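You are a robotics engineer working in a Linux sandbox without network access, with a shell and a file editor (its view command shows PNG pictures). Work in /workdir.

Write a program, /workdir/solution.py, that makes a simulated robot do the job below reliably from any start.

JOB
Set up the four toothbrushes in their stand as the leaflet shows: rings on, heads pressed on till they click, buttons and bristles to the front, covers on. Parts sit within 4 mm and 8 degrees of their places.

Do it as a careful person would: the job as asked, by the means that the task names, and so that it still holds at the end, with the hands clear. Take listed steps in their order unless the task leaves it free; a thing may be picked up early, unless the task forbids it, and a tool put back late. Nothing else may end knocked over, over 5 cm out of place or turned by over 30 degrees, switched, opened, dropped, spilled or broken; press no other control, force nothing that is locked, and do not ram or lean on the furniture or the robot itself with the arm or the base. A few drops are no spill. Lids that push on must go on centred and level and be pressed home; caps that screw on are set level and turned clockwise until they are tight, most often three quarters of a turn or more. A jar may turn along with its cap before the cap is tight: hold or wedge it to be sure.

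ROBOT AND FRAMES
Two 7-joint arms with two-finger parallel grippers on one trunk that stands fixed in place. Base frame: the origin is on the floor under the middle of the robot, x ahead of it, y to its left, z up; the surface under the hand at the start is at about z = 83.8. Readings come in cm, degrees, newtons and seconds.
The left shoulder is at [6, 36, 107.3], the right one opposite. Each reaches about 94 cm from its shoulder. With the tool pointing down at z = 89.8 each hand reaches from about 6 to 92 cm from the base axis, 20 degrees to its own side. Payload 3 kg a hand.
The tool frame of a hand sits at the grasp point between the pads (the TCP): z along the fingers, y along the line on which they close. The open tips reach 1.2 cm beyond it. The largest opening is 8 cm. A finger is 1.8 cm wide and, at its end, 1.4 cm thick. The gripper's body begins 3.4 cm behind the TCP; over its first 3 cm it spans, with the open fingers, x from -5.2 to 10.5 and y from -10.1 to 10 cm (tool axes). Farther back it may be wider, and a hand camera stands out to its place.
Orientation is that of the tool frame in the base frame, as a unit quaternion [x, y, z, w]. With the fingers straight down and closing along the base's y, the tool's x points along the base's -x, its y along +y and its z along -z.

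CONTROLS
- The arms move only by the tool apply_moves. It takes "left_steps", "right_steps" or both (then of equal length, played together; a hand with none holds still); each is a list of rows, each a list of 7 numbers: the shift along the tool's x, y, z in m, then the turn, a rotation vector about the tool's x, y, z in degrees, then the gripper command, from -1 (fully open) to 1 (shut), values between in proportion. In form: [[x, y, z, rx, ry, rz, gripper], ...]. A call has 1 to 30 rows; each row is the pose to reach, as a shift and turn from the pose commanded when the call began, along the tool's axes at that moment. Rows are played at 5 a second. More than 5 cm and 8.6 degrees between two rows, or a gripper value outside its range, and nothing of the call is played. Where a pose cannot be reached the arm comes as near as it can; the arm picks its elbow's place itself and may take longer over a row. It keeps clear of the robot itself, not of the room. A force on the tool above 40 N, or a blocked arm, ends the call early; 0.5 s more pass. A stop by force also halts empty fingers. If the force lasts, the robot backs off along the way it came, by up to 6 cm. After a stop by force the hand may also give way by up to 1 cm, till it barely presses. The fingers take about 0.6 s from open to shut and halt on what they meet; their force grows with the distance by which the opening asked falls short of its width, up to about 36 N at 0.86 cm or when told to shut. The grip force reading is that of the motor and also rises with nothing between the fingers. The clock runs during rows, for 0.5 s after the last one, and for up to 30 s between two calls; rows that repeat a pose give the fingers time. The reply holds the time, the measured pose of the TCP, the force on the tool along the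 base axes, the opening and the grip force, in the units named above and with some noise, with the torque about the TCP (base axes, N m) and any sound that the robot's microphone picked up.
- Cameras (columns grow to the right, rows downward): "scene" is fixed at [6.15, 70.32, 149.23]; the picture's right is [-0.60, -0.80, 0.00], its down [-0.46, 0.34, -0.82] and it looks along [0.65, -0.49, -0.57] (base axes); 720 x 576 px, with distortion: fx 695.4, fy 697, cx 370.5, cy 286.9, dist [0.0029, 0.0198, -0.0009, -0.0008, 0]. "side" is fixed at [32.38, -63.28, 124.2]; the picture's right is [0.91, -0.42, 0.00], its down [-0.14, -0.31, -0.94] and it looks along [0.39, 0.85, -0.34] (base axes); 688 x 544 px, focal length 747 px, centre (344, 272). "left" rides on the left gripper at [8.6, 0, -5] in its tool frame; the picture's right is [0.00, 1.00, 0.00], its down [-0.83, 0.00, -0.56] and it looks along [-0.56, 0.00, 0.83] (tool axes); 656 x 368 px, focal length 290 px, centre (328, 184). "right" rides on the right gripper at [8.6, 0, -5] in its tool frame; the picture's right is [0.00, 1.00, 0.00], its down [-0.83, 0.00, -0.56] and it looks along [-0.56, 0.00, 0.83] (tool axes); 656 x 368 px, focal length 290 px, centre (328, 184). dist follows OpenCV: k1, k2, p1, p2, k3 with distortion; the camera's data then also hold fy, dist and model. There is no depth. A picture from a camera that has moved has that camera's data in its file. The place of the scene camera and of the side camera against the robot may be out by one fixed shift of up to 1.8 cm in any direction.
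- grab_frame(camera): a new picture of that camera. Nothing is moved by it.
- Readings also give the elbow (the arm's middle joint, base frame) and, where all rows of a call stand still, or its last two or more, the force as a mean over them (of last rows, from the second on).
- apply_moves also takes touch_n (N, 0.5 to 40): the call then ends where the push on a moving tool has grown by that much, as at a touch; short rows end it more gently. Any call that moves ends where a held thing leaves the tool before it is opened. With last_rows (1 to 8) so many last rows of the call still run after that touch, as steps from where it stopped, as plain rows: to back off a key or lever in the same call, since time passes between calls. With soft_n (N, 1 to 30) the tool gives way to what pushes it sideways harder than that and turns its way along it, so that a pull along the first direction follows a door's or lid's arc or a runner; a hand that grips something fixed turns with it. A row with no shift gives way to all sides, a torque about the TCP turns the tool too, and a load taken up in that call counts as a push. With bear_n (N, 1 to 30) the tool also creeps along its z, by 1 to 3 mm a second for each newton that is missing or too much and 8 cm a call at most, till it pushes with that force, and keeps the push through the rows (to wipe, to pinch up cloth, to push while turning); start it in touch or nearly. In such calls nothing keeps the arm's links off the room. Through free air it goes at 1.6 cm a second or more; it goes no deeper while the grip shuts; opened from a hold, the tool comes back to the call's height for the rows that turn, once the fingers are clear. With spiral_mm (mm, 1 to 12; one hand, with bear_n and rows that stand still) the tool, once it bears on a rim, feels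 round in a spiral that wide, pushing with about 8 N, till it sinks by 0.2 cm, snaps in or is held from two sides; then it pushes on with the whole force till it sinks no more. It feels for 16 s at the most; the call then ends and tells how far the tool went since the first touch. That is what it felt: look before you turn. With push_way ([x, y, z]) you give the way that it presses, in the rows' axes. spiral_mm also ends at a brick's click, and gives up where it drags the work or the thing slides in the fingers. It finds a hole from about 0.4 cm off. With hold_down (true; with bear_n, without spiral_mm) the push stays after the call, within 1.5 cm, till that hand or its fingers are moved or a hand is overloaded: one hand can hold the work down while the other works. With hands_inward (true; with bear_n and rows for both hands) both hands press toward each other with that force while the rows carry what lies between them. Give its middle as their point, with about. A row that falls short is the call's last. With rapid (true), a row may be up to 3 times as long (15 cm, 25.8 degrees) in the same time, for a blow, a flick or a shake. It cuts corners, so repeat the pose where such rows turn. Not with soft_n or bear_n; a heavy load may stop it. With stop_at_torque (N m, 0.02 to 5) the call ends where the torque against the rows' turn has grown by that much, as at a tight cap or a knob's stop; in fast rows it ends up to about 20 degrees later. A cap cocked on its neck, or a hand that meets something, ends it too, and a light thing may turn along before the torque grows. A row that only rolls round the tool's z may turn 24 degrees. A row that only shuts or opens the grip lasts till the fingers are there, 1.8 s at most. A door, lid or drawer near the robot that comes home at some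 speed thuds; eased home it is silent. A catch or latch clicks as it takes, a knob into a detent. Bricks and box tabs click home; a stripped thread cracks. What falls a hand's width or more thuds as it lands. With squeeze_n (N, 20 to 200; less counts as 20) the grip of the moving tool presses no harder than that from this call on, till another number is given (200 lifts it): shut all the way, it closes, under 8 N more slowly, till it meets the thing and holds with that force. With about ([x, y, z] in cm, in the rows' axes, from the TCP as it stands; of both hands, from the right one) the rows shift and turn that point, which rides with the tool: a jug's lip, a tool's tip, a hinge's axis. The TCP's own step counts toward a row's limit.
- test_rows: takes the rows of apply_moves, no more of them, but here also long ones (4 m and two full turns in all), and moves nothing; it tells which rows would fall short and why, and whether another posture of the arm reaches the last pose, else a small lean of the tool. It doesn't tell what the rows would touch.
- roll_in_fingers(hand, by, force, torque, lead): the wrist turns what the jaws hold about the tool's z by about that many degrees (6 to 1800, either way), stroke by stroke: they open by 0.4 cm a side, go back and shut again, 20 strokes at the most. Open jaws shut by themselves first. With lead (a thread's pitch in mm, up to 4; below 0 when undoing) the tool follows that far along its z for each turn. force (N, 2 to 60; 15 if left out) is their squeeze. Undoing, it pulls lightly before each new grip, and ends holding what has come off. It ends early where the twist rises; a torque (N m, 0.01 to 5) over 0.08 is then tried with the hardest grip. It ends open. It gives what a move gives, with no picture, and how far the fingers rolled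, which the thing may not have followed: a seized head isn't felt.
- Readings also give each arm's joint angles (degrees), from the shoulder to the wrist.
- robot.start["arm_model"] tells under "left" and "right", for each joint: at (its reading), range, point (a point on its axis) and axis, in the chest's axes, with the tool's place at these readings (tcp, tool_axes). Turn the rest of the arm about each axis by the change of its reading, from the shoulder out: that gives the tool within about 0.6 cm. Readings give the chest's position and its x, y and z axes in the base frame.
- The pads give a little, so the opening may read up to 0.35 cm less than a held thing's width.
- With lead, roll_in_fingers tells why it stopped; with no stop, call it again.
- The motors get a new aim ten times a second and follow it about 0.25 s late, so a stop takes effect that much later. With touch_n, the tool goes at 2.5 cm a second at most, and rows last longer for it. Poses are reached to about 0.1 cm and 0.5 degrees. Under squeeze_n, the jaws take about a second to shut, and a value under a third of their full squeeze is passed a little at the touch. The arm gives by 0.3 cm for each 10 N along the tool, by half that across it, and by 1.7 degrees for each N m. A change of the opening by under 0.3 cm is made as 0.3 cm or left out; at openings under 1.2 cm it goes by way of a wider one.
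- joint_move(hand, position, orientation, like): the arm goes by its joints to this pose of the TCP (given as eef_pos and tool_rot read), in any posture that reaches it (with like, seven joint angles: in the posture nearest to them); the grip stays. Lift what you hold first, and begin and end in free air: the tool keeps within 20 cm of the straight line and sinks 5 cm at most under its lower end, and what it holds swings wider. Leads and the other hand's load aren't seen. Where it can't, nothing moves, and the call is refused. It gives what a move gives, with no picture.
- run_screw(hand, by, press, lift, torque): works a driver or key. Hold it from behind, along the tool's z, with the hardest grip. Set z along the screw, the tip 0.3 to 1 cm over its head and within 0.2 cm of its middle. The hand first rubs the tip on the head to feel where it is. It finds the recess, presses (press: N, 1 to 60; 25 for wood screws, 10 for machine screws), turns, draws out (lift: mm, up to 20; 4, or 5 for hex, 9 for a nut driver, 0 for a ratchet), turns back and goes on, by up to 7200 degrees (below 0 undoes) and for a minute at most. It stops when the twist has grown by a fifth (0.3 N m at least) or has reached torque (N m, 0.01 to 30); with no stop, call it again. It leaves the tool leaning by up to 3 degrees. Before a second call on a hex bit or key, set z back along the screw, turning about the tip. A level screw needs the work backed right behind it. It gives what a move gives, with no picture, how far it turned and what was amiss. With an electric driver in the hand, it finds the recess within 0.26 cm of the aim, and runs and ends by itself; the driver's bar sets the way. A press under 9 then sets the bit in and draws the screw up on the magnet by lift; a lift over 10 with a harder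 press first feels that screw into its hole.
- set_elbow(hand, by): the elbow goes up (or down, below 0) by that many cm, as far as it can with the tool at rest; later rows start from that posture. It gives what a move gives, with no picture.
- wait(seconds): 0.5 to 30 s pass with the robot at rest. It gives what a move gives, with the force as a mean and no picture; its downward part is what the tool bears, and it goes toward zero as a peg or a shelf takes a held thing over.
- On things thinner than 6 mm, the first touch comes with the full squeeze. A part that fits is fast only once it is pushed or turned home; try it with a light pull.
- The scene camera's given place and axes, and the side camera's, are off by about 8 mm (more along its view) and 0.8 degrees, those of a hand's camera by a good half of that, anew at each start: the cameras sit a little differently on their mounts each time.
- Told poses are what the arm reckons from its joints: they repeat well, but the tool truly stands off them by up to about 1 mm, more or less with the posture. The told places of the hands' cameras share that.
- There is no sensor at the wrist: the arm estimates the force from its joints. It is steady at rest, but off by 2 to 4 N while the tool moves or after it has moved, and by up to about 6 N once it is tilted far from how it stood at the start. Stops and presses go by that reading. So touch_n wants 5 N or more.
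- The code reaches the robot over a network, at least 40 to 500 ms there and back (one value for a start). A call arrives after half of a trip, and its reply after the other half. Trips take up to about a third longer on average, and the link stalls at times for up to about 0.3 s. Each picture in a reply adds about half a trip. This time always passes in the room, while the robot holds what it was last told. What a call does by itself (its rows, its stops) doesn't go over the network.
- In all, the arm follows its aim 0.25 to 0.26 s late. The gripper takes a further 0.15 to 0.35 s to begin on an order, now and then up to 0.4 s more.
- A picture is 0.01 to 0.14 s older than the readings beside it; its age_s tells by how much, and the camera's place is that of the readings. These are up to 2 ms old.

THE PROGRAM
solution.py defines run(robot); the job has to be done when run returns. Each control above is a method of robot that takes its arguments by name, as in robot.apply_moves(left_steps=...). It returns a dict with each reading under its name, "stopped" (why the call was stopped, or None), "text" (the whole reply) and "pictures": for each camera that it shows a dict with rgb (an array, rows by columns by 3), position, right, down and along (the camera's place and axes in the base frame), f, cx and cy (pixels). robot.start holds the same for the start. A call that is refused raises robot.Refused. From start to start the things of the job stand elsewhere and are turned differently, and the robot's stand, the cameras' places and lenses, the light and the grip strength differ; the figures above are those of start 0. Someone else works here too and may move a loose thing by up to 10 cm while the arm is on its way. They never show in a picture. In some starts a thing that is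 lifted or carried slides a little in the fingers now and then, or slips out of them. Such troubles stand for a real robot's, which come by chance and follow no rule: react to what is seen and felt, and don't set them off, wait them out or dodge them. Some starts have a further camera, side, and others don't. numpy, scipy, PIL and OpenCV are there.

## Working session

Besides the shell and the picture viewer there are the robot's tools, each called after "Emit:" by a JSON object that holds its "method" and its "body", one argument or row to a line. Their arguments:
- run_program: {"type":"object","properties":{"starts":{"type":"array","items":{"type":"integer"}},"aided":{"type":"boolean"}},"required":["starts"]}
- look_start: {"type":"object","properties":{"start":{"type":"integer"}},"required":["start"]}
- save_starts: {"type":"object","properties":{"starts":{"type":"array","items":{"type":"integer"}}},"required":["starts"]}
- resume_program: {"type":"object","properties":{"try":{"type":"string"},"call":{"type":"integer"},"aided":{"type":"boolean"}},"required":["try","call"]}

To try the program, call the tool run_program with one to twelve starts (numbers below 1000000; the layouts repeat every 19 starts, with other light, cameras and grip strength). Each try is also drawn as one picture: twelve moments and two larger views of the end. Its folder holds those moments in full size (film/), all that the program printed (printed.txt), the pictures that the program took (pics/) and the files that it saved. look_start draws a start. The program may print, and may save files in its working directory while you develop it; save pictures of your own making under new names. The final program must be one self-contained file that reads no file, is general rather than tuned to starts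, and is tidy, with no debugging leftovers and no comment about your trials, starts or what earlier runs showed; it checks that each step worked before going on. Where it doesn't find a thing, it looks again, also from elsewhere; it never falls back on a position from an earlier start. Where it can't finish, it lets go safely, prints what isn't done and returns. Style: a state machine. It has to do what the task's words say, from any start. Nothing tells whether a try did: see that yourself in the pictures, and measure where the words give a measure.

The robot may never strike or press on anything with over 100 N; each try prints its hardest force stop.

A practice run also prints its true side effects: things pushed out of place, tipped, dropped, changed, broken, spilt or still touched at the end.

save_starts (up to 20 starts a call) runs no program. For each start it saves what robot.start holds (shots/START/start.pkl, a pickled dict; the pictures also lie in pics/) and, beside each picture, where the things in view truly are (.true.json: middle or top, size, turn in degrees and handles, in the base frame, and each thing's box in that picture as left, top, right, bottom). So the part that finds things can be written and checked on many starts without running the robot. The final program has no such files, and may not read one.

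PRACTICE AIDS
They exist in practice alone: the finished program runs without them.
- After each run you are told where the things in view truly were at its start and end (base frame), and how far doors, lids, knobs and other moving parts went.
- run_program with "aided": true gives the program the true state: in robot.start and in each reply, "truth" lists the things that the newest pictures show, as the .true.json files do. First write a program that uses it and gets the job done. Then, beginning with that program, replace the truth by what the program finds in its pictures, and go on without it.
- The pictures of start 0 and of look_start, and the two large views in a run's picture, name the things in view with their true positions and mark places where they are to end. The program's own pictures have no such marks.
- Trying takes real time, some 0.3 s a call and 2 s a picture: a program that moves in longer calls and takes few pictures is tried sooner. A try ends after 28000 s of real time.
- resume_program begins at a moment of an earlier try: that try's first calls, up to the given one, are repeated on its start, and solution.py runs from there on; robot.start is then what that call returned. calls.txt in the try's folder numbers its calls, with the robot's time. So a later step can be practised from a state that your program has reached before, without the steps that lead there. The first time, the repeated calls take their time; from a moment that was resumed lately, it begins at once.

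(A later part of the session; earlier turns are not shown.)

```bash
cd /workdir && ls -la && ls -la src dev && wc -l src/*.py
```

```text
total 144
drwxr-xr-x  9 agent agent  4096 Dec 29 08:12 .
drwxr-xr-x 22 root  root   4096 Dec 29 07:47 ..
drwxr-xr-x  5 agent agent  4096 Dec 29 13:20 dev
drwxr-xr-x  2 agent agent  4096 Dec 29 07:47 pics
drwxr-xr-x 45 agent agent  4096 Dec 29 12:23 runs
drwxr-xr-x 40 agent agent  4096 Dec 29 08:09 shots
-rw-r--r--  1 agent agent 99029 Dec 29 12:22 solution.py
drwxr-xr-x  2 agent agent  4096 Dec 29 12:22 src
drwxr-xr-x  3 agent agent  4096 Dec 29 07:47 start0
drwxr-xr-x  2 agent agent  4096 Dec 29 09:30 view
dev:
total 31372
drwxr-xr-x 5 agent agent     4096 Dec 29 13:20 .
drwxr-xr-x 9 agent agent     4096 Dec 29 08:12 ..
drwxr-xr-x 2 agent agent     4096 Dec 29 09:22 __pycache__
-rw-r--r-- 1 agent agent      270 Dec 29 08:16 build.py
-rw-r--r-- 1 agent agent     3647 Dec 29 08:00 cal0.py
-rw-r--r-- 1 agent agent      393 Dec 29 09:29 cal00.py
-rw-r--r-- 1 agent agent     1809 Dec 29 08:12 cal005.pkl
-rw-r--r-- 1 agent agent      455 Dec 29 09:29 cams0.pkl
-rw-r--r-- 1 agent agent     2878 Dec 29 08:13 colstat.py
-rw-r--r-- 1 agent agent     4720 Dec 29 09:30 dims.py
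-rw-r--r-- 1 agent agent 29947829 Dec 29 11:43 heads.pkl
-rw-r--r-- 1 agent agent     7286 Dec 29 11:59 hook.py
-rw-r--r-- 1 agent agent     2401 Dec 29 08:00 lib0.py
-rw-r--r-- 1 agent agent     2961 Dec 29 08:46 lib1.py
-rw-r--r-- 1 agent agent      641 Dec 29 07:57 mont.py
-rw-r--r-- 1 agent agent   649833 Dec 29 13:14 pix.pkl
-rw-r--r-- 1 agent agent     1576 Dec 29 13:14 pix.py
-rwxr-xr-x 1 agent agent      271 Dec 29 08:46 pr.sh
-rw-r--r-- 1 agent agent  1250336 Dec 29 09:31 prep.pkl
-rw-r--r-- 1 agent agent      417 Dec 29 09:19 prep.py
-rw-r--r-- 1 agent agent     2137 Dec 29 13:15 reg.py
-rw-r--r-- 1 agent agent       15 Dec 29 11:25 resume.txt
-rw-r--r-- 1 agent agent     2009 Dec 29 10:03 rv.py
-rw-r--r-- 1 agent agent   102030 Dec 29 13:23 sol.py
drwxr-xr-x 2 agent agent     4096 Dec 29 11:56 src_ctx3
drwxr-xr-x 2 agent agent     4096 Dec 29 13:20 src_ctx4
-rw-r--r-- 1 agent agent     1231 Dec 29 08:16 t1.py
-rw-r--r-- 1 agent agent      917 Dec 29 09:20 t2.py
-rw-r--r-- 1 agent agent     1419 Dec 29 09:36 t3.py
-rw-r--r-- 1 agent agent     1299 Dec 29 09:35 t4.py
-rw-r--r-- 1 agent agent     2911 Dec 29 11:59 t5.py
-rw-r--r-- 1 agent agent      979 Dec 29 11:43 t6.py
-rw-r--r-- 1 agent agent      822 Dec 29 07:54 truth.py
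-rw-r--r-- 1 agent agent    28529 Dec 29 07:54 truth.txt
-rw-r--r-- 1 agent agent      466 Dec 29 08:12 try_cal.py
-rw-r--r-- 1 agent agent     1362 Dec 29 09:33 util.py
-rw-r--r-- 1 agent agent     1212 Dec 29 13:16 zv.py

src:
total 124
drwxr-xr-x 2 agent agent  4096 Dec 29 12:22 .
drwxr-xr-x 9 agent agent  4096 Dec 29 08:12 ..
-rw-r--r-- 1 agent agent  2891 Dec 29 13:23 00_head.py
-rw-r--r-- 1 agent agent  8238 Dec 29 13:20 10_shapes.py
-rw-r--r-- 1 agent agent 19445 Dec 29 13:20 20_vision.py
-rw-r--r-- 1 agent agent 14181 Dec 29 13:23 25_finding.py
-rw-r--r-- 1 agent agent  7439 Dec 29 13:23 30_arm.py
-rw-r--r-- 1 agent agent 25915 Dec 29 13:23 40_room.py
-rw-r--r-- 1 agent agent  5904 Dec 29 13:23 45_stock.py
-rw-r--r-- 1 agent agent 18017 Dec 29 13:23 50_job.py
   108 src/00_head.py
   197 src/10_shapes.py
   403 src/20_vision.py
   286 src/25_finding.py
   164 src/30_arm.py
   495 src/40_room.py
   110 src/45_stock.py
   401 src/50_job.py
  2164 total
```

```bash
cd /workdir && cat src/00_head.py src/10_shapes.py
```

```text
"""Sets up four electric toothbrushes in their stand: handles, rings, heads, covers.

Lengths are in cm and angles in degrees. Poses are 4 x 4 matrices. The frame of a part has
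its origin in the middle of its foot, z up its axis and x towards its front.
"""
import collections
import dataclasses
import functools
import itertools
import math

import cv2
import numpy as np
from scipy.optimize import least_squares, linear_sum_assignment
from scipy.sparse import coo_matrix, csgraph
from scipy.spatial import ConvexHull, KDTree
from scipy.spatial.transform import Rotation

UP = np.array([0.0, 0.0, 1.0])


# --------------------------------------------------------------------------- poses

def pose(position=(0, 0, 0), rotation=None):
    result = np.eye(4)
    result[:3, 3] = position
    if rotation is not None:
        result[:3, :3] = rotation
    return result


def turn(vector):
    return Rotation.from_rotvec(vector, degrees=True).as_matrix()


def turn_vector(rotation):
    return Rotation.from_matrix(rotation[:3, :3]).as_rotvec(degrees=True)


def upright(position, yaw=0.0):
    return pose(position, turn(UP * yaw))


def inverse(frame):
    return pose(-frame[:3, :3].T @ frame[:3, 3], frame[:3, :3].T)


def apply(frame, points):
    return np.asarray(points, float) @ frame[:3, :3].T + frame[:3, 3]


def shifted(frame, by):
    return pose(frame[:3, 3] + by, frame[:3, :3])


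def raised(frame, by):
    return shifted(frame, UP * by)


def spun(frame, angle):
    """The pose turned about the upright line through its origin."""
    return pose(frame[:3, 3], turn(UP * angle) @ frame[:3, :3])


def norm(vector):
    return np.linalg.norm(vector, axis=-1)


def wrap(angle, period=360.0):
    return (angle + period / 2) % period - period / 2


def bearing(vector):
    return math.degrees(math.atan2(vector[1], vector[0]))


def heading(angle):
    return np.array([math.cos(math.radians(angle)), math.sin(math.radians(angle)), 0.0])


def yaw_of(frame):
    return bearing(frame[:3, 0])


def fallen(frame):
    return frame[2, 2] < 0.75


def levelled(frame, height=0.0):
    """The upright pose that has the same yaw, and the same point at this height up its axis."""
    return upright(apply(frame, (0, 0, height)) - UP * height, yaw_of(frame))


def apart(first, second):
    """Distance and angle between two poses."""
    return norm(first[:3, 3] - second[:3, 3]), norm(turn_vector(inverse(first) @ second))


def tool_pose(position, azimuth, pitch=0.0):
    """Fingers down, raised by `pitch` towards `azimuth`; the hand's camera is behind them."""
    along = heading(azimuth) * math.sin(math.radians(pitch)) - UP * math.cos(math.radians(pitch))
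    closing = heading(azimuth + 90)
    return pose(position, np.column_stack([np.cross(closing, along), closing, along]))


def ramp(value, low, high):
    return np.clip((value - low) / (high - low), 0.0, 1.0)


# --------------------------------------------------------------------------- shapes

class Piece:
    """A convex body of one colour. A `skin` is only seen; it is no obstacle."""

    def __init__(self, colour, points, skin=False):
        hull = ConvexHull(points)
        self.colour = colour
        self.skin = skin
        self.points = hull.points[hull.vertices]
        self.planes = np.unique(hull.equations.round(6), axis=0)
        self.middle = (self.points.min(0) + self.points.max(0)) / 2
        self.half = self.points.max(0) - self.middle
        self.radius = norm(self.points - self.middle).max()
        self.faces = hull.points[hull.simplices]

    def distance(self, points):
        return (points @ self.planes[:, :3].T + self.planes[:, 3]).max(-1)

    def entry(self, eye, rays):
        """How far unit rays from `eye` go till they meet the piece; infinite if they miss."""
        found = np.full(len(rays), np.inf)
        near = norm(np.cross(rays, self.middle - eye)) < self.radius
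        if near.any():
            slope = rays[near] @ self.planes[:, :3].T
            slope[np.abs(slope) < 1e-9] = 1e-9
            crossing = -(self.planes[:, :3] @ eye + self.planes[:, 3]) / slope
            first = np.where(slope < 0, crossing, 0.0).max(1)
            last = np.where(slope > 0, crossing, np.inf).min(1)
            found[near] = np.where(first < last, first, np.inf)
        return found

    def surface(self, step):
        """Points all over the piece, about `step` apart."""
        points = [self.points]
        for corners in self.faces:
            count = int(norm(corners - np.roll(corners, 1, 0)).max() / step) + 1
            shares = [(i, j, count - i - j) for i in range(count + 1) for j in range(count + 1 - i)]
            points.append(np.array(shares) @ corners / count)
        points = np.vstack(points)
        return points[np.unique(np.round(points / (0.6 * step)), axis=0, return_index=True)[1]]


def circle(radius, z=0.0, count=32):
    angles = np.arange(count) * 2 * np.pi / count
    return np.column_stack([radius * np.cos(angles), radius * np.sin(angles), np.full(count, z)])


def lathe(*profile):
    """Round about z, through (height, radius) pairs."""
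    return np.vstack([circle(radius, z) for z, radius in profile])


def disc(radius, back, front, y, z):
    """Round about a line along x."""
    return lathe((back, radius), (front, radius))[:, [2, 0, 1]] + [0, y, z]


def box(xs, ys, zs):
    return np.array(list(itertools.product(xs, ys, zs)), float)


def rounded_square(half, corner, z):
    rim = circle(corner, z, 16) @ turn(UP * 11.25).T
    return rim + np.sign(rim) * [half - corner, half - corner, 0]


class Shape:
    """Pieces; the first is the one by whose colour the thing is found."""

    def __init__(self, pieces, step=0.4):
        self.pieces = pieces
        self.solids = [piece for piece in pieces if not piece.skin]
        self.corners = np.vstack([piece.points for piece in self.solids])
        self.middle = (self.corners.min(0) + self.corners.max(0)) / 2
        self.core = pieces[0].middle
        self.step = step

    def cloud(self):
        return np.vstack([piece.surface(self.step) for piece in self.solids])

    def samples(self):
        """For each colour, some points of the surface that show it, and their normals."""
        groups = {}
        for piece in self.pieces:
            points = piece.surface(piece.radius / 12)
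            normals = piece.planes[(points @ piece.planes[:, :3].T + piece.planes[:, 3]).argmax(1), :3]
            bare = np.all([other.distance(points + 0.02 * normals) > 0 for other in self.pieces], axis=0)
            groups.setdefault(piece.colour, []).append(np.hstack([points, normals])[bare])
        groups = {colour: np.vstack(rows) for colour, rows in groups.items() if colour != "steel"}
        return {colour: np.random.default_rng(0).permutation(rows)[:120].reshape(-1, 2, 3).swapaxes(0, 1)
                for colour, rows in groups.items()}

    def distance(self, points):
        """Least distance of the points from the shape; below 0 where one is inside."""
        least = np.inf
        for piece in self.solids:
            near = points[(np.abs(points - piece.middle) < piece.half + 2.5).all(1)]
            if len(near):
                least = min(least, piece.distance(near).min())
        return least


TRAY_HEIGHT = 0.8
STAND_HEIGHT = 3.6
HOLE_PLACES = (-7.5, -2.5, 2.5, 7.5)
HOLE_FLOOR = 0.9
SHOULDER = 12.0
COLLAR = 12.8
SHAFT_TIP = 14.9
RING_HEIGHT = 0.72
BRISTLE_HEIGHT = 6.5
COVER_HEIGHT = 2.5
COVER_SEAT = (0.33, 0.0, 5.0)
HANDLE_COLOURS = ("teal", "black", "pink", "purple")
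RING_COLOURS = ("yellow", "red", "green", "orange")


def handle_shape(colour):
    return Shape([
        Piece(colour, lathe((0, 1.25), (0.3, 1.31), (10.0, 1.33), (SHOULDER, 1.24))),
        Piece("white", lathe((SHOULDER, 0.75), (COLLAR, 0.75))),
        Piece("steel", lathe((COLLAR, 0.23), (14.55, 0.23), (SHAFT_TIP, 0.14))),
        Piece("button", disc(0.49, 1.1, 1.38, 0, 8.7), skin=True),
        Piece("button", box((1.1, 1.38), (-0.2, 0.2), (5.0, 6.5)), skin=True)])


def ring_shape(colour):
    return Shape([
        Piece(colour, lathe((0, 1.25), (RING_HEIGHT, 1.25))),
        Piece("opening", lathe((RING_HEIGHT - 0.01, 0.82), (RING_HEIGHT + 0.01, 0.82)), skin=True)])


def head_shape(colour):
    return Shape([
        Piece(colour, disc(0.69, 0.27, 1.04, 0, BRISTLE_HEIGHT)),
        Piece("white", lathe((0, 0.89), (2.2, 0.76), (3.3, 0.42))),
        Piece("white", lathe((3.3, 0.42), (4.4, 0.37))),
        Piece("white", lathe((4.4, 0.37), (5.9, 0.3))),
        Piece("white", disc(0.69, -0.3, 0.27, 0, BRISTLE_HEIGHT))], step=0.3)


def cover_shape(colour):
    return Shape([Piece(colour, np.vstack([
        rounded_square(1.11, 0.42, 0), rounded_square(1.14, 0.44, 0.2),
        rounded_square(1.14, 0.44, COVER_HEIGHT - 0.18), rounded_square(1.09, 0.38, COVER_HEIGHT - 0.05),
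        rounded_square(0.96, 0.22, COVER_HEIGHT)]))])


def stand_shape(colour):
    pieces = [Piece(colour, box((-3.5, 3.5), (y - 2.9, y + 2.9), (0, STAND_HEIGHT))) for y in HOLE_PLACES]
    for y in HOLE_PLACES:
        mouth = lathe((STAND_HEIGHT, 1.43), (STAND_HEIGHT + 0.01, 1.43)) + [0, y, 0]
        pieces.append(Piece("hole", mouth, skin=True))
    shape = Shape(pieces, step=0.8)
    shape.core = shape.middle
    return shape


@functools.cache
def shape_of(kind, colour):
    makers = {"handle": handle_shape, "ring": ring_shape, "head": head_shape, "cover": cover_shape,
              "stand": stand_shape}
    return makers[kind](colour)


@functools.cache
def post_shape(radius, height):
    return Shape([Piece("wood", lathe((0, radius), (height, radius))[::2])], step=0.5)


FINGER_TIP = 1.2
HAND_BODY = [
    Piece("hand", np.vstack([box((-2.2, 2.2), (-9.7, 9.7), (-3.4,)),
                             box((-2.7, 2.7), (-10.2, 10.2), (-4.2,)),
                             box((-3.2, 3.2), (-10.3, 10.3), (-10.0,))])),
    Piece("hand", box((-5.2, -2.5), (-3.5, 3.5), (-9.0, -4.4))),
    Piece("hand", np.vstack([box((7.2, 11.2), (-1.7, 1.7), (-8.2, -6.0)),
                             box((8.6, 10.0), (-1.7, 1.7), (-4.3,))])),
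    Piece("hand", np.vstack([box((3.0,), (-1, 1), (-10.0, -8.0)), box((8.0,), (-1, 1), (-8.0, -6.0))])),
    Piece("hand", lathe((-26.0, 6.5), (-10.0, 6.5))[::2])]
HAND_CORNERS = np.vstack([piece.points for piece in HAND_BODY])


@functools.cache
def gripper_shape(gap, margin=0.0):
    """The hand at this opening, in the tool frame, with fingers stouter by `margin`."""
    half, wide = gap / 2, 0.9 + margin
    pad = box((-wide, wide), (half - margin, half + 1.4 + margin), (-0.65 - margin, FINGER_TIP + margin))
    shank = np.vstack([box((-wide, wide), (half + 0.7 - margin, half + 1.5 + margin), (-0.65,)),
                       box((-wide - 0.15, wide + 0.15), (half + 1.6 - margin, half + 2.7 + margin), (-2.3,))])
    root = box((-wide - 0.15, wide + 0.15), (half + 1.1, half + 2.7 + margin), (-3.5, -2.3))
    fingers = [Piece("hand", part * [1, side, 1]) for side in (-1, 1) for part in (pad, shank, root)]
    return Shape(fingers + HAND_BODY)
```

```bash
cd /workdir && cat src/20_vision.py
```

```text
# --------------------------------------------------------------------------- pictures

# colour: middle hue, hue tolerance, least saturation
HUES = {
    "teal": (174, 24, 0.30), "purple": (277, 24, 0.35), "pink": (334, 16, 0.22),
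    "red": (0, 15, 0.48), "orange": (22, 12, 0.52), "yellow": (56, 10, 0.42),
    "green": (122, 28, 0.32), "blue": (213, 20, 0.25), "bristle": (213, 20, 0.45),
    "tray": (40, 9, 0.18),
}


def likeness(colour, rgb):
    """0 to 1: how well balanced pixels (the counter is grey at 0.5) match a colour."""
    hsv = cv2.cvtColor(np.ascontiguousarray(rgb, np.float32).reshape(-1, 1, 3), cv2.COLOR_RGB2HSV)
    hue, saturation, value = np.moveaxis(hsv.reshape(rgb.shape), -1, 0)
    if colour in HUES:
        middle, tolerance, least = HUES[colour]
        if colour == "orange":
            middle = middle + 8 * ramp(value, 0.35, 0.55) * ramp(saturation, 0.35, 0.65)
        if colour in RING_COLOURS:  # glare makes their tops pale
            least = least * (1 - 0.45 * ramp(value, 0.52, 0.64))
        if colour == "yellow":
            tolerance = tolerance + 10 * ramp(saturation, 0.62, 0.78)
        return (ramp(np.abs(wrap(hue - middle)) / tolerance, 1.0, 0.6)
                * ramp(saturation, 0.8 * least, 1.15 * least) * ramp(value, 0.05, 0.12))
    if colour == "black":
        return ramp(value, 0.26, 0.16)
    if colour == "button":
        return ramp(saturation, 0.34, 0.22) * ramp(value, 0.2, 0.32)
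    if colour == "white":
        return ramp(saturation, 0.40, 0.22) * ramp(value, 0.12, 0.25)
    if colour == "counter":
        return ramp(saturation, 0.2, 0.1)
    if colour == "steel":
        return ramp(saturation, 0.5, 0.3)
    return np.ones_like(value)


def blueness(rgb):
    return (rgb[..., 2] - rgb[..., 0]) / (rgb[..., 2] + rgb[..., 0] + 0.05)


def grain(rgb):
    """How speckled a picture is round each pixel. The counter has about 0.025, smooth things 0.005."""
    light = cv2.GaussianBlur(rgb.mean(2), (0, 0), 0.7)
    return cv2.blur(np.abs(light - cv2.GaussianBlur(light, (0, 0), 1.2)), (3, 3)) / (light + 0.05)


class Camera:
    """What is known of a hand's camera: its error on the mount and its colour cast."""

    def __init__(self):
        self.error = np.zeros(6)
        self.gain = np.full(3, 1 / 290.0)


class View:
    """One picture of a hand's camera, with the tool's pose and opening at that moment.

    `load` is the shape and pose of a held part that is in the way.
    """

    def __init__(self, picture, camera, tool, gap, load=None):
        axes = np.column_stack([picture["right"], picture["down"], picture["along"]])
        self.told = pose(picture["position"], Rotation.from_matrix(axes).as_matrix())
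        self.picture = picture
        self.raw = picture["rgb"]
        self.focal = picture["f"]
        self.centre = np.array([picture["cx"], picture["cy"]]) - 0.5
        self.size = np.array(self.raw.shape[1::-1])
        self.camera = camera
        self.tool = tool
        self.gap = round(gap, 1)
        self.load = load
        self.refresh()

    def refresh(self):
        self.place()
        self.rgb = (self.raw * self.camera.gain).astype(np.float32)
        self._maps = {}

    def place(self):
        self.frame = self.told @ pose(self.camera.error[:3], turn(self.camera.error[3:]))
        self.eye = self.frame[:3, 3]

    def project(self, points):
        """Pixels and depths of points."""
        local = (np.asarray(points, float) - self.eye) @ self.frame[:3, :3]
        depth = local[..., 2]
        return local[..., :2] / np.maximum(depth, 0.01)[..., None] * self.focal + self.centre, depth

    def rays(self, pixels):
        local = np.concatenate([(pixels - self.centre) / self.focal, np.ones(pixels.shape[:-1] + (1,))], -1)
        return local @ self.frame[:3, :3].T / norm(local)[..., None]

    def on_level(self, pixels, z):
        rays = self.rays(pixels)
        return self.eye + rays * ((z - self.eye[2]) / rays[..., 2])[..., None]

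    def within(self, pixels, margin=2):
        return ((pixels >= margin) & (pixels < self.size - 1 - margin)).all(-1)

    def free(self):
        """Mask of the pixels that the fingers and their load leave free."""
        if "free" not in self._maps:
            mask = np.ones(self.raw.shape[:2], np.uint8)
            bodies = [apply(self.tool, piece.points) for piece in gripper_shape(self.gap, 0.2).pieces[:6]]
            if self.load:
                bodies += [apply(self.load[1], piece.points * [1.25, 1.25, 1]) for piece in self.load[0].solids]
            for points in bodies:
                cv2.fillConvexPoly(mask, cv2.convexHull(self.project(points)[0].astype(np.int32)), 0)
            self._maps["free"] = mask
        return self._maps["free"]

    def colour_map(self, colour):
        if colour not in self._maps:
            self._maps[colour] = likeness(colour, self.rgb)
            if colour == "white":
                self._maps[colour] *= ramp(grain(self.rgb), 0.018, 0.009)
            if colour == "counter":
                self._maps[colour] *= ramp(grain(self.rgb), 0.006, 0.012)
        return self._maps[colour]

    def look_up(self, image, points):
        """Values of `image` where the points show, and whether they are in sight."""
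        pixels, depth = self.project(points)
        seen = self.within(pixels) & (depth > 2)
        column, row = np.moveaxis(np.where(seen[..., None], pixels + 0.5, 0).astype(int), -1, 0)
        return image[row, column], seen & (self.free()[row, column] > 0)

    def top_view(self, image, grid, z):
        """`image` redrawn on a level grid at height z, and where that is in sight."""
        points = np.dstack([grid, np.full(grid.shape[:2], z)])
        pixels, depth = self.project(points)
        pixels = pixels.astype(np.float32)
        seen = cv2.remap(self.free(), pixels, None, cv2.INTER_NEAREST) > 0
        seen &= self.within(pixels) & (depth > 2) & (norm(points - self.eye) < 48)
        return cv2.remap(image, pixels, None, cv2.INTER_LINEAR), seen


STATED_COUNTER_HEIGHT = 83.8
WORK_AREA = ((50.0, 98.0), (-55.0, 85.0))


@functools.cache
def level_grid(step, area=WORK_AREA):
    return np.dstack(np.meshgrid(np.arange(*area[0], step), np.arange(*area[1], step), indexing="ij"))


# --------------------------------------------------------------------------- calibration

def triangulate(views):
    """Points of the room that show alike in two of the views."""
    sift, matcher, found = cv2.SIFT_create(2500), cv2.BFMatcher(), []
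    features = [sift.detectAndCompute(cv2.cvtColor(view.raw, cv2.COLOR_RGB2GRAY), view.free()) for view in views]
    for (a, (keys_a, looks_a)), (b, (keys_b, looks_b)) in itertools.combinations(zip(views, features), 2):
        if min(len(keys_a), len(keys_b)) < 10 or not 4 < norm(a.eye - b.eye) < 32:
            continue
        pairs = [best for best, second in matcher.knnMatch(looks_a, looks_b, k=2)
                 if best.distance < 0.75 * second.distance]
        if not pairs:
            continue
        rays_a = a.rays(np.array([keys_a[pair.queryIdx].pt for pair in pairs]))
        rays_b = b.rays(np.array([keys_b[pair.trainIdx].pt for pair in pairs]))
        across = np.cross(rays_a, rays_b)
        sine = np.maximum(norm(across), 1e-6)
        along = (np.cross(b.eye - a.eye, rays_b) * across).sum(1) / sine ** 2
        miss = np.abs(across @ (b.eye - a.eye)) / sine
        good = (sine > 0.12) & (along > 8) & (along < 60) & (miss < 1.0)
        found.append(a.eye + rays_a[good] * along[good, None])
    return np.vstack(found + [np.zeros((0, 3))])


def counter_matches(views, height, reach):
    """Patches of the counter seen in two views: rows of view, view, pixel, pixel."""
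    step, half = 0.08, 14
    grid = level_grid(step)
    textures, sights = [], []
    for view in views:
        texture, seen = view.top_view(view.raw.mean(2, dtype=np.float32), grid, height)
        textures.append(cv2.GaussianBlur(texture, (0, 0), 1) - cv2.GaussianBlur(texture, (0, 0), 5))
        sights.append(cv2.erode(seen.astype(np.uint8), np.ones((2 * half + 1,) * 2)))
    rows, wide = [], half + reach
    for i, j in itertools.combinations(range(len(views)), 2):
        for a, b in np.argwhere((sights[i] & sights[j])[wide:-wide:20, wide:-wide:20]) * 20 + wide:
            patch = textures[i][a - half:a + half + 1, b - half:b + half + 1]
            if np.median(np.abs(patch)) < 1.5:
                continue
            fits = cv2.matchTemplate(textures[j][a - wide:a + wide + 1, b - wide:b + wide + 1], patch,
                                     cv2.TM_CCOEFF_NORMED)
            r, c = np.unravel_index(fits.argmax(), fits.shape)
            if fits[r, c] < 0.72 or min(r, c) == 0 or max(r, c) == 2 * reach:
                continue
            before, after = fits[[r - 1, r], [c, c - 1]], fits[[r + 1, r], [c, c + 1]]
            bend = before + after - 2 * fits[r, c]
            if bend.max() < -0.03:
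                moved = grid[a, b] + step * (np.array([r, c]) - reach + 0.5 * (before - after) / bend)
                rows.append([i, j, *views[i].project([*grid[a, b], height])[0],
                             *views[j].project([*moved, height])[0]])
    return np.array(rows).reshape(-1, 6)


def calibrate(views):
    """Finds the camera's error and colour cast from the counter's grain.

    Returns points on the counter, or None if the views have too little of it in common.
    """
    camera = views[0].camera
    heights = triangulate(views)[:, 2]
    heights = heights[np.abs(heights - views[0].eye[2] + 30) < 20]
    if len(heights) < 20:
        return None
    crowd = np.abs(heights[:, None] - heights) < 1.0
    state = np.append(camera.error, np.median(heights[crowd[crowd.sum(1).argmax()]]))

    def landings(state):
        camera.error = state[:6]
        first, second = np.zeros((2, len(rows), 3))
        for index, view in enumerate(views):
            view.place()
            first[rows[:, 0] == index] = view.on_level(rows[rows[:, 0] == index, 2:4], state[6])
            second[rows[:, 1] == index] = view.on_level(rows[rows[:, 1] == index, 4:6], state[6])
        return first, second

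    def misfit(free, fixed):
        first, second = landings(np.append(free, fixed))
        return np.concatenate([(first - second)[:, :2].ravel(), 0.02 * free[:6]])

    for reach, scale in ((24, 0.1), (8, 0.04), (3, 0.03)):
        rows = counter_matches(views, state[6], reach)
        if len(rows) < 60:
            return None
        state = least_squares(misfit, state, loss="cauchy", f_scale=scale, args=([],)).x
        landings(state)
    if abs(state[6] - STATED_COUNTER_HEIGHT) < 0.4:
        state[6] = STATED_COUNTER_HEIGHT
        state[:6] = least_squares(misfit, state[:6], loss="cauchy", f_scale=0.03, args=(state[6:],)).x
    first, second = landings(state)
    good = norm(first - second) < 0.08
    if good.sum() < 60:
        return None
    colours = []
    for index, view in enumerate(views):
        column, row = rows[good & (rows[:, 0] == index), 2:4].astype(int).T
        colours.append(cv2.blur(view.raw, (7, 7))[row, column].astype(float))
    colours = np.vstack(colours)
    cast = np.median(colours / colours.mean(1, keepdims=True), axis=0)
    camera.gain = 0.5 / (cast * np.median(colours.mean(1)))
    for view in views:
        view.refresh()
    return first[good]


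# --------------------------------------------------------------------------- fitting shapes to pictures

def first_hits(view, pixels, bodies):
    """For each pixel the body and the piece that it shows (-1 for none), and the distance."""
    rays = view.rays(pixels)
    body_hit, piece_hit = np.full((2, len(rays)), -1)
    distance = np.full(len(rays), np.inf)
    for number, (shape, frame) in enumerate(bodies):
        eye, local = apply(inverse(frame), view.eye), rays @ frame[:3, :3]
        for index, piece in enumerate(shape.pieces):
            entry = piece.entry(eye, local) if piece.distance(eye) > 0 else distance
            nearer = entry < distance
            body_hit[nearer], piece_hit[nearer], distance[nearer] = number, index, entry[nearer]
    return body_hit, piece_hit, distance


def outline(view, shape, frame, others, spacing=2.5):
    """The shape's visible edges: points in its frame, pixels, outward normals, colour on each side."""
    found = []
    for index, piece in enumerate(shape.pieces):
        pixels, depth = view.project(apply(frame, piece.points))
        if depth.min() < 2:
            continue
        corners = cv2.convexHull(pixels.astype(np.float32), returnPoints=False)[:, 0]
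        sides = pixels[np.roll(corners, -1)] - pixels[corners]
        lengths = np.maximum(norm(sides), 1e-6)
        ends = np.cumsum(lengths)
        marks = np.arange(spacing / 2, ends[-1], max(spacing, ends[-1] / 200))
        side = np.searchsorted(ends, marks)
        share = (1 - (ends[side] - marks) / lengths[side])[:, None]
        points = piece.points[corners[side]] * (1 - share) + piece.points[np.roll(corners, -1)[side]] * share
        normals = sides[side][:, ::-1] * [1, -1] / lengths[side, None]
        normals *= np.sign(((pixels[corners[side]] - pixels.mean(0)) * normals).sum(1))[:, None]
        found.append(np.column_stack([points, normals, np.full(len(side), index)]))
    found = np.vstack(found + [np.zeros((0, 6))])
    pixels, _ = view.project(apply(frame, found[:, :3]))
    inside = view.within(pixels, 4)
    found, pixels = found[inside], pixels[inside]
    points, normals, owner = found[:, :3], found[:, 3:5], found[:, 5].astype(int)
    bodies = [(shape, frame), (gripper_shape(view.gap, 0.12), view.tool), *others]
    body, piece, distance = first_hits(view, np.vstack([pixels - 1.2 * normals, pixels + 1.5 * normals]), bodies)
    colours = np.array([piece.colour for piece in shape.pieces] + [""])
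    shown = np.where(body == 0, colours[np.where(body == 0, piece, -1)], "")
    count = len(points)
    hidden = (body[count:] > 0) & (distance[count:] < norm(apply(frame, points) - view.eye) - 0.3)
    keep = (shown[:count] == colours[owner]) & (shown[count:] != colours[owner]) & ~hidden
    return points[keep], pixels[keep], normals[keep], colours[owner][keep], shown[count:][keep]


def edge_candidates(view, pixels, normals, inner, outer, reach):
    """The three likeliest edges along each normal: offsets in pixels, and weights."""
    steps = np.arange(-reach - 3, reach + 4)
    tangents = normals[:, ::-1] * [-1, 1]
    line = pixels[:, None] + steps[None, :, None] * normals[:, None]
    profile = np.mean([cv2.remap(view.rgb, (line + k * tangents[:, None]).astype(np.float32), None,
                                 cv2.INTER_LINEAR, borderMode=cv2.BORDER_REPLICATE) for k in (-1, 0, 1)], axis=0)
    change = profile[:, 2:] - profile[:, :-2]
    light = change.mean(2)
    slope = np.sqrt(light ** 2 + ((change - light[..., None]) ** 2).sum(2))
    left, middle, right = slope[:, 1:-3], slope[:, 2:-2], slope[:, 3:-1]
    within, beyond = profile[:, 1:-5], profile[:, 5:-1]
    weight = np.where((middle >= left) & (middle > right), middle / (middle + 0.08), 0.0)
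    for colour, around in set(zip(inner, outer)):
        mine = (inner == colour) & (outer == around)
        if colour == "hole":
            gate = ramp(beyond[mine].mean(2) - within[mine].mean(2), 0.0, 0.08)
        elif colour == "opening":
            gate = likeness(around, beyond[mine]) * ramp(beyond[mine].max(2) - within[mine].max(2), -0.05, 0.1)
        elif colour == "blue":
            gate = (ramp(blueness(within[mine]) - blueness(beyond[mine]), 0.02, 0.12)
                    * ramp(blueness(within[mine]), -0.12, 0.0) * ramp(blueness(beyond[mine]), 0.22, 0.1))
        else:
            gate = likeness(colour, within[mine])
            if colour in HUES or colour == "black":
                gate = gate * (1 - 0.9 * likeness(colour, beyond[mine]))
            elif around in HUES:
                gate = gate * likeness(around, beyond[mine])
        weight[mine] *= gate
    offset = steps[3:-3] + 0.5 * (left - right) / np.minimum(left + right - 2 * middle, -1e-6)
    best = np.argsort(-weight, axis=1)[:, :3]
    weight = np.take_along_axis(weight, best, 1)
    return np.where(weight > 0, np.take_along_axis(offset, best, 1), 0.0), weight


class Fit:
    """A fitted pose. `support` is the share of its edges that the pictures bear out."""

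    def __init__(self, frame, borne_out, colours):
        self.frame = frame
        self.borne_out = borne_out
        self.colours = colours
        self.count = len(borne_out)
        self.support = self.support_of(*set(colours) - {"opening"})
        self.score = 0.0

    def support_of(self, *colours):
        mine = np.isin(self.colours, colours)
        return float(self.borne_out[mine].mean()) if mine.sum() >= 8 else 0.0


class Doubt:
    """How far off a pose may be: shifts along and turns about the axes of the frame `about`."""

    def __init__(self, about, shifts, turns):
        self.about = about
        self.sizes = np.array([*shifts, *turns], float)


def fit(shape, guess, views, doubt, others=(), reach=0.35):
    """Moves a shape from `guess` onto its edges in the views.

    `others` are (shape, pose) pairs that may hide it. `reach` is how far edges are sought at first.
    """
    firmness = np.diag(1 / np.append(doubt.sizes, 0.3) ** 2)
    state = np.zeros(7)

    def frame_at(state):
        return doubt.about @ pose(state[:3], turn(state[3:6])) @ inverse(doubt.about) @ guess

    for share in (1.0, 0.5, 0.25, 0.0):
        frame, lines = frame_at(state), []
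        for view in views:
            hiding = [*others, view.load] if view.load else others
            points, pixels, normals, inner, outer = outline(view, shape, frame, hiding)
            if not len(points):
                continue
            spots = apply(frame, points)
            depth = view.project(spots)[1]
            width = int(np.clip(share * reach * view.focal / np.median(depth), 2, 30))
            across = np.column_stack([normals, -((pixels - view.centre) * normals).sum(1) / view.focal])
            by_shift = across @ view.frame[:3, :3].T @ doubt.about[:3, :3] * (view.focal / depth)[:, None]
            by_turn = np.radians(np.cross(apply(inverse(doubt.about), spots) - state[:3], by_shift))
            lines.append((np.column_stack([by_shift, by_turn, np.ones(len(points))]), inner,
                          np.full(len(points), width), *edge_candidates(view, pixels, normals, inner, outer, width)))
        if not lines:
            return Fit(guess, np.zeros(0), np.zeros(0, str))
        slopes, colours, widths, offsets, weights = (np.concatenate(column) for column in zip(*lines))
        origin = np.append(state[:6], 0.0)
        for narrowing in (0.8, 0.55, 0.4, 0.3, 0.3):
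            blur = np.maximum(narrowing * widths, 0.6)[:, None]
            miss = offsets - (slopes @ (state - origin))[:, None]
            pull = weights * np.exp(-0.5 * (miss / blur) ** 2)
            total = pull.sum(1)
            trust = total / (total + 0.15)
            target = (pull * offsets).sum(1) / np.maximum(total, 1e-9) + slopes @ origin
            information = slopes.T @ (slopes * trust[:, None]) + firmness
            state = np.linalg.solve(information, slopes.T @ (trust * target))
    borne_out = ((np.abs(miss) < 1.0) & (weights > 0.15)).any(1)
    return Fit(frame_at(state), borne_out, colours)
```

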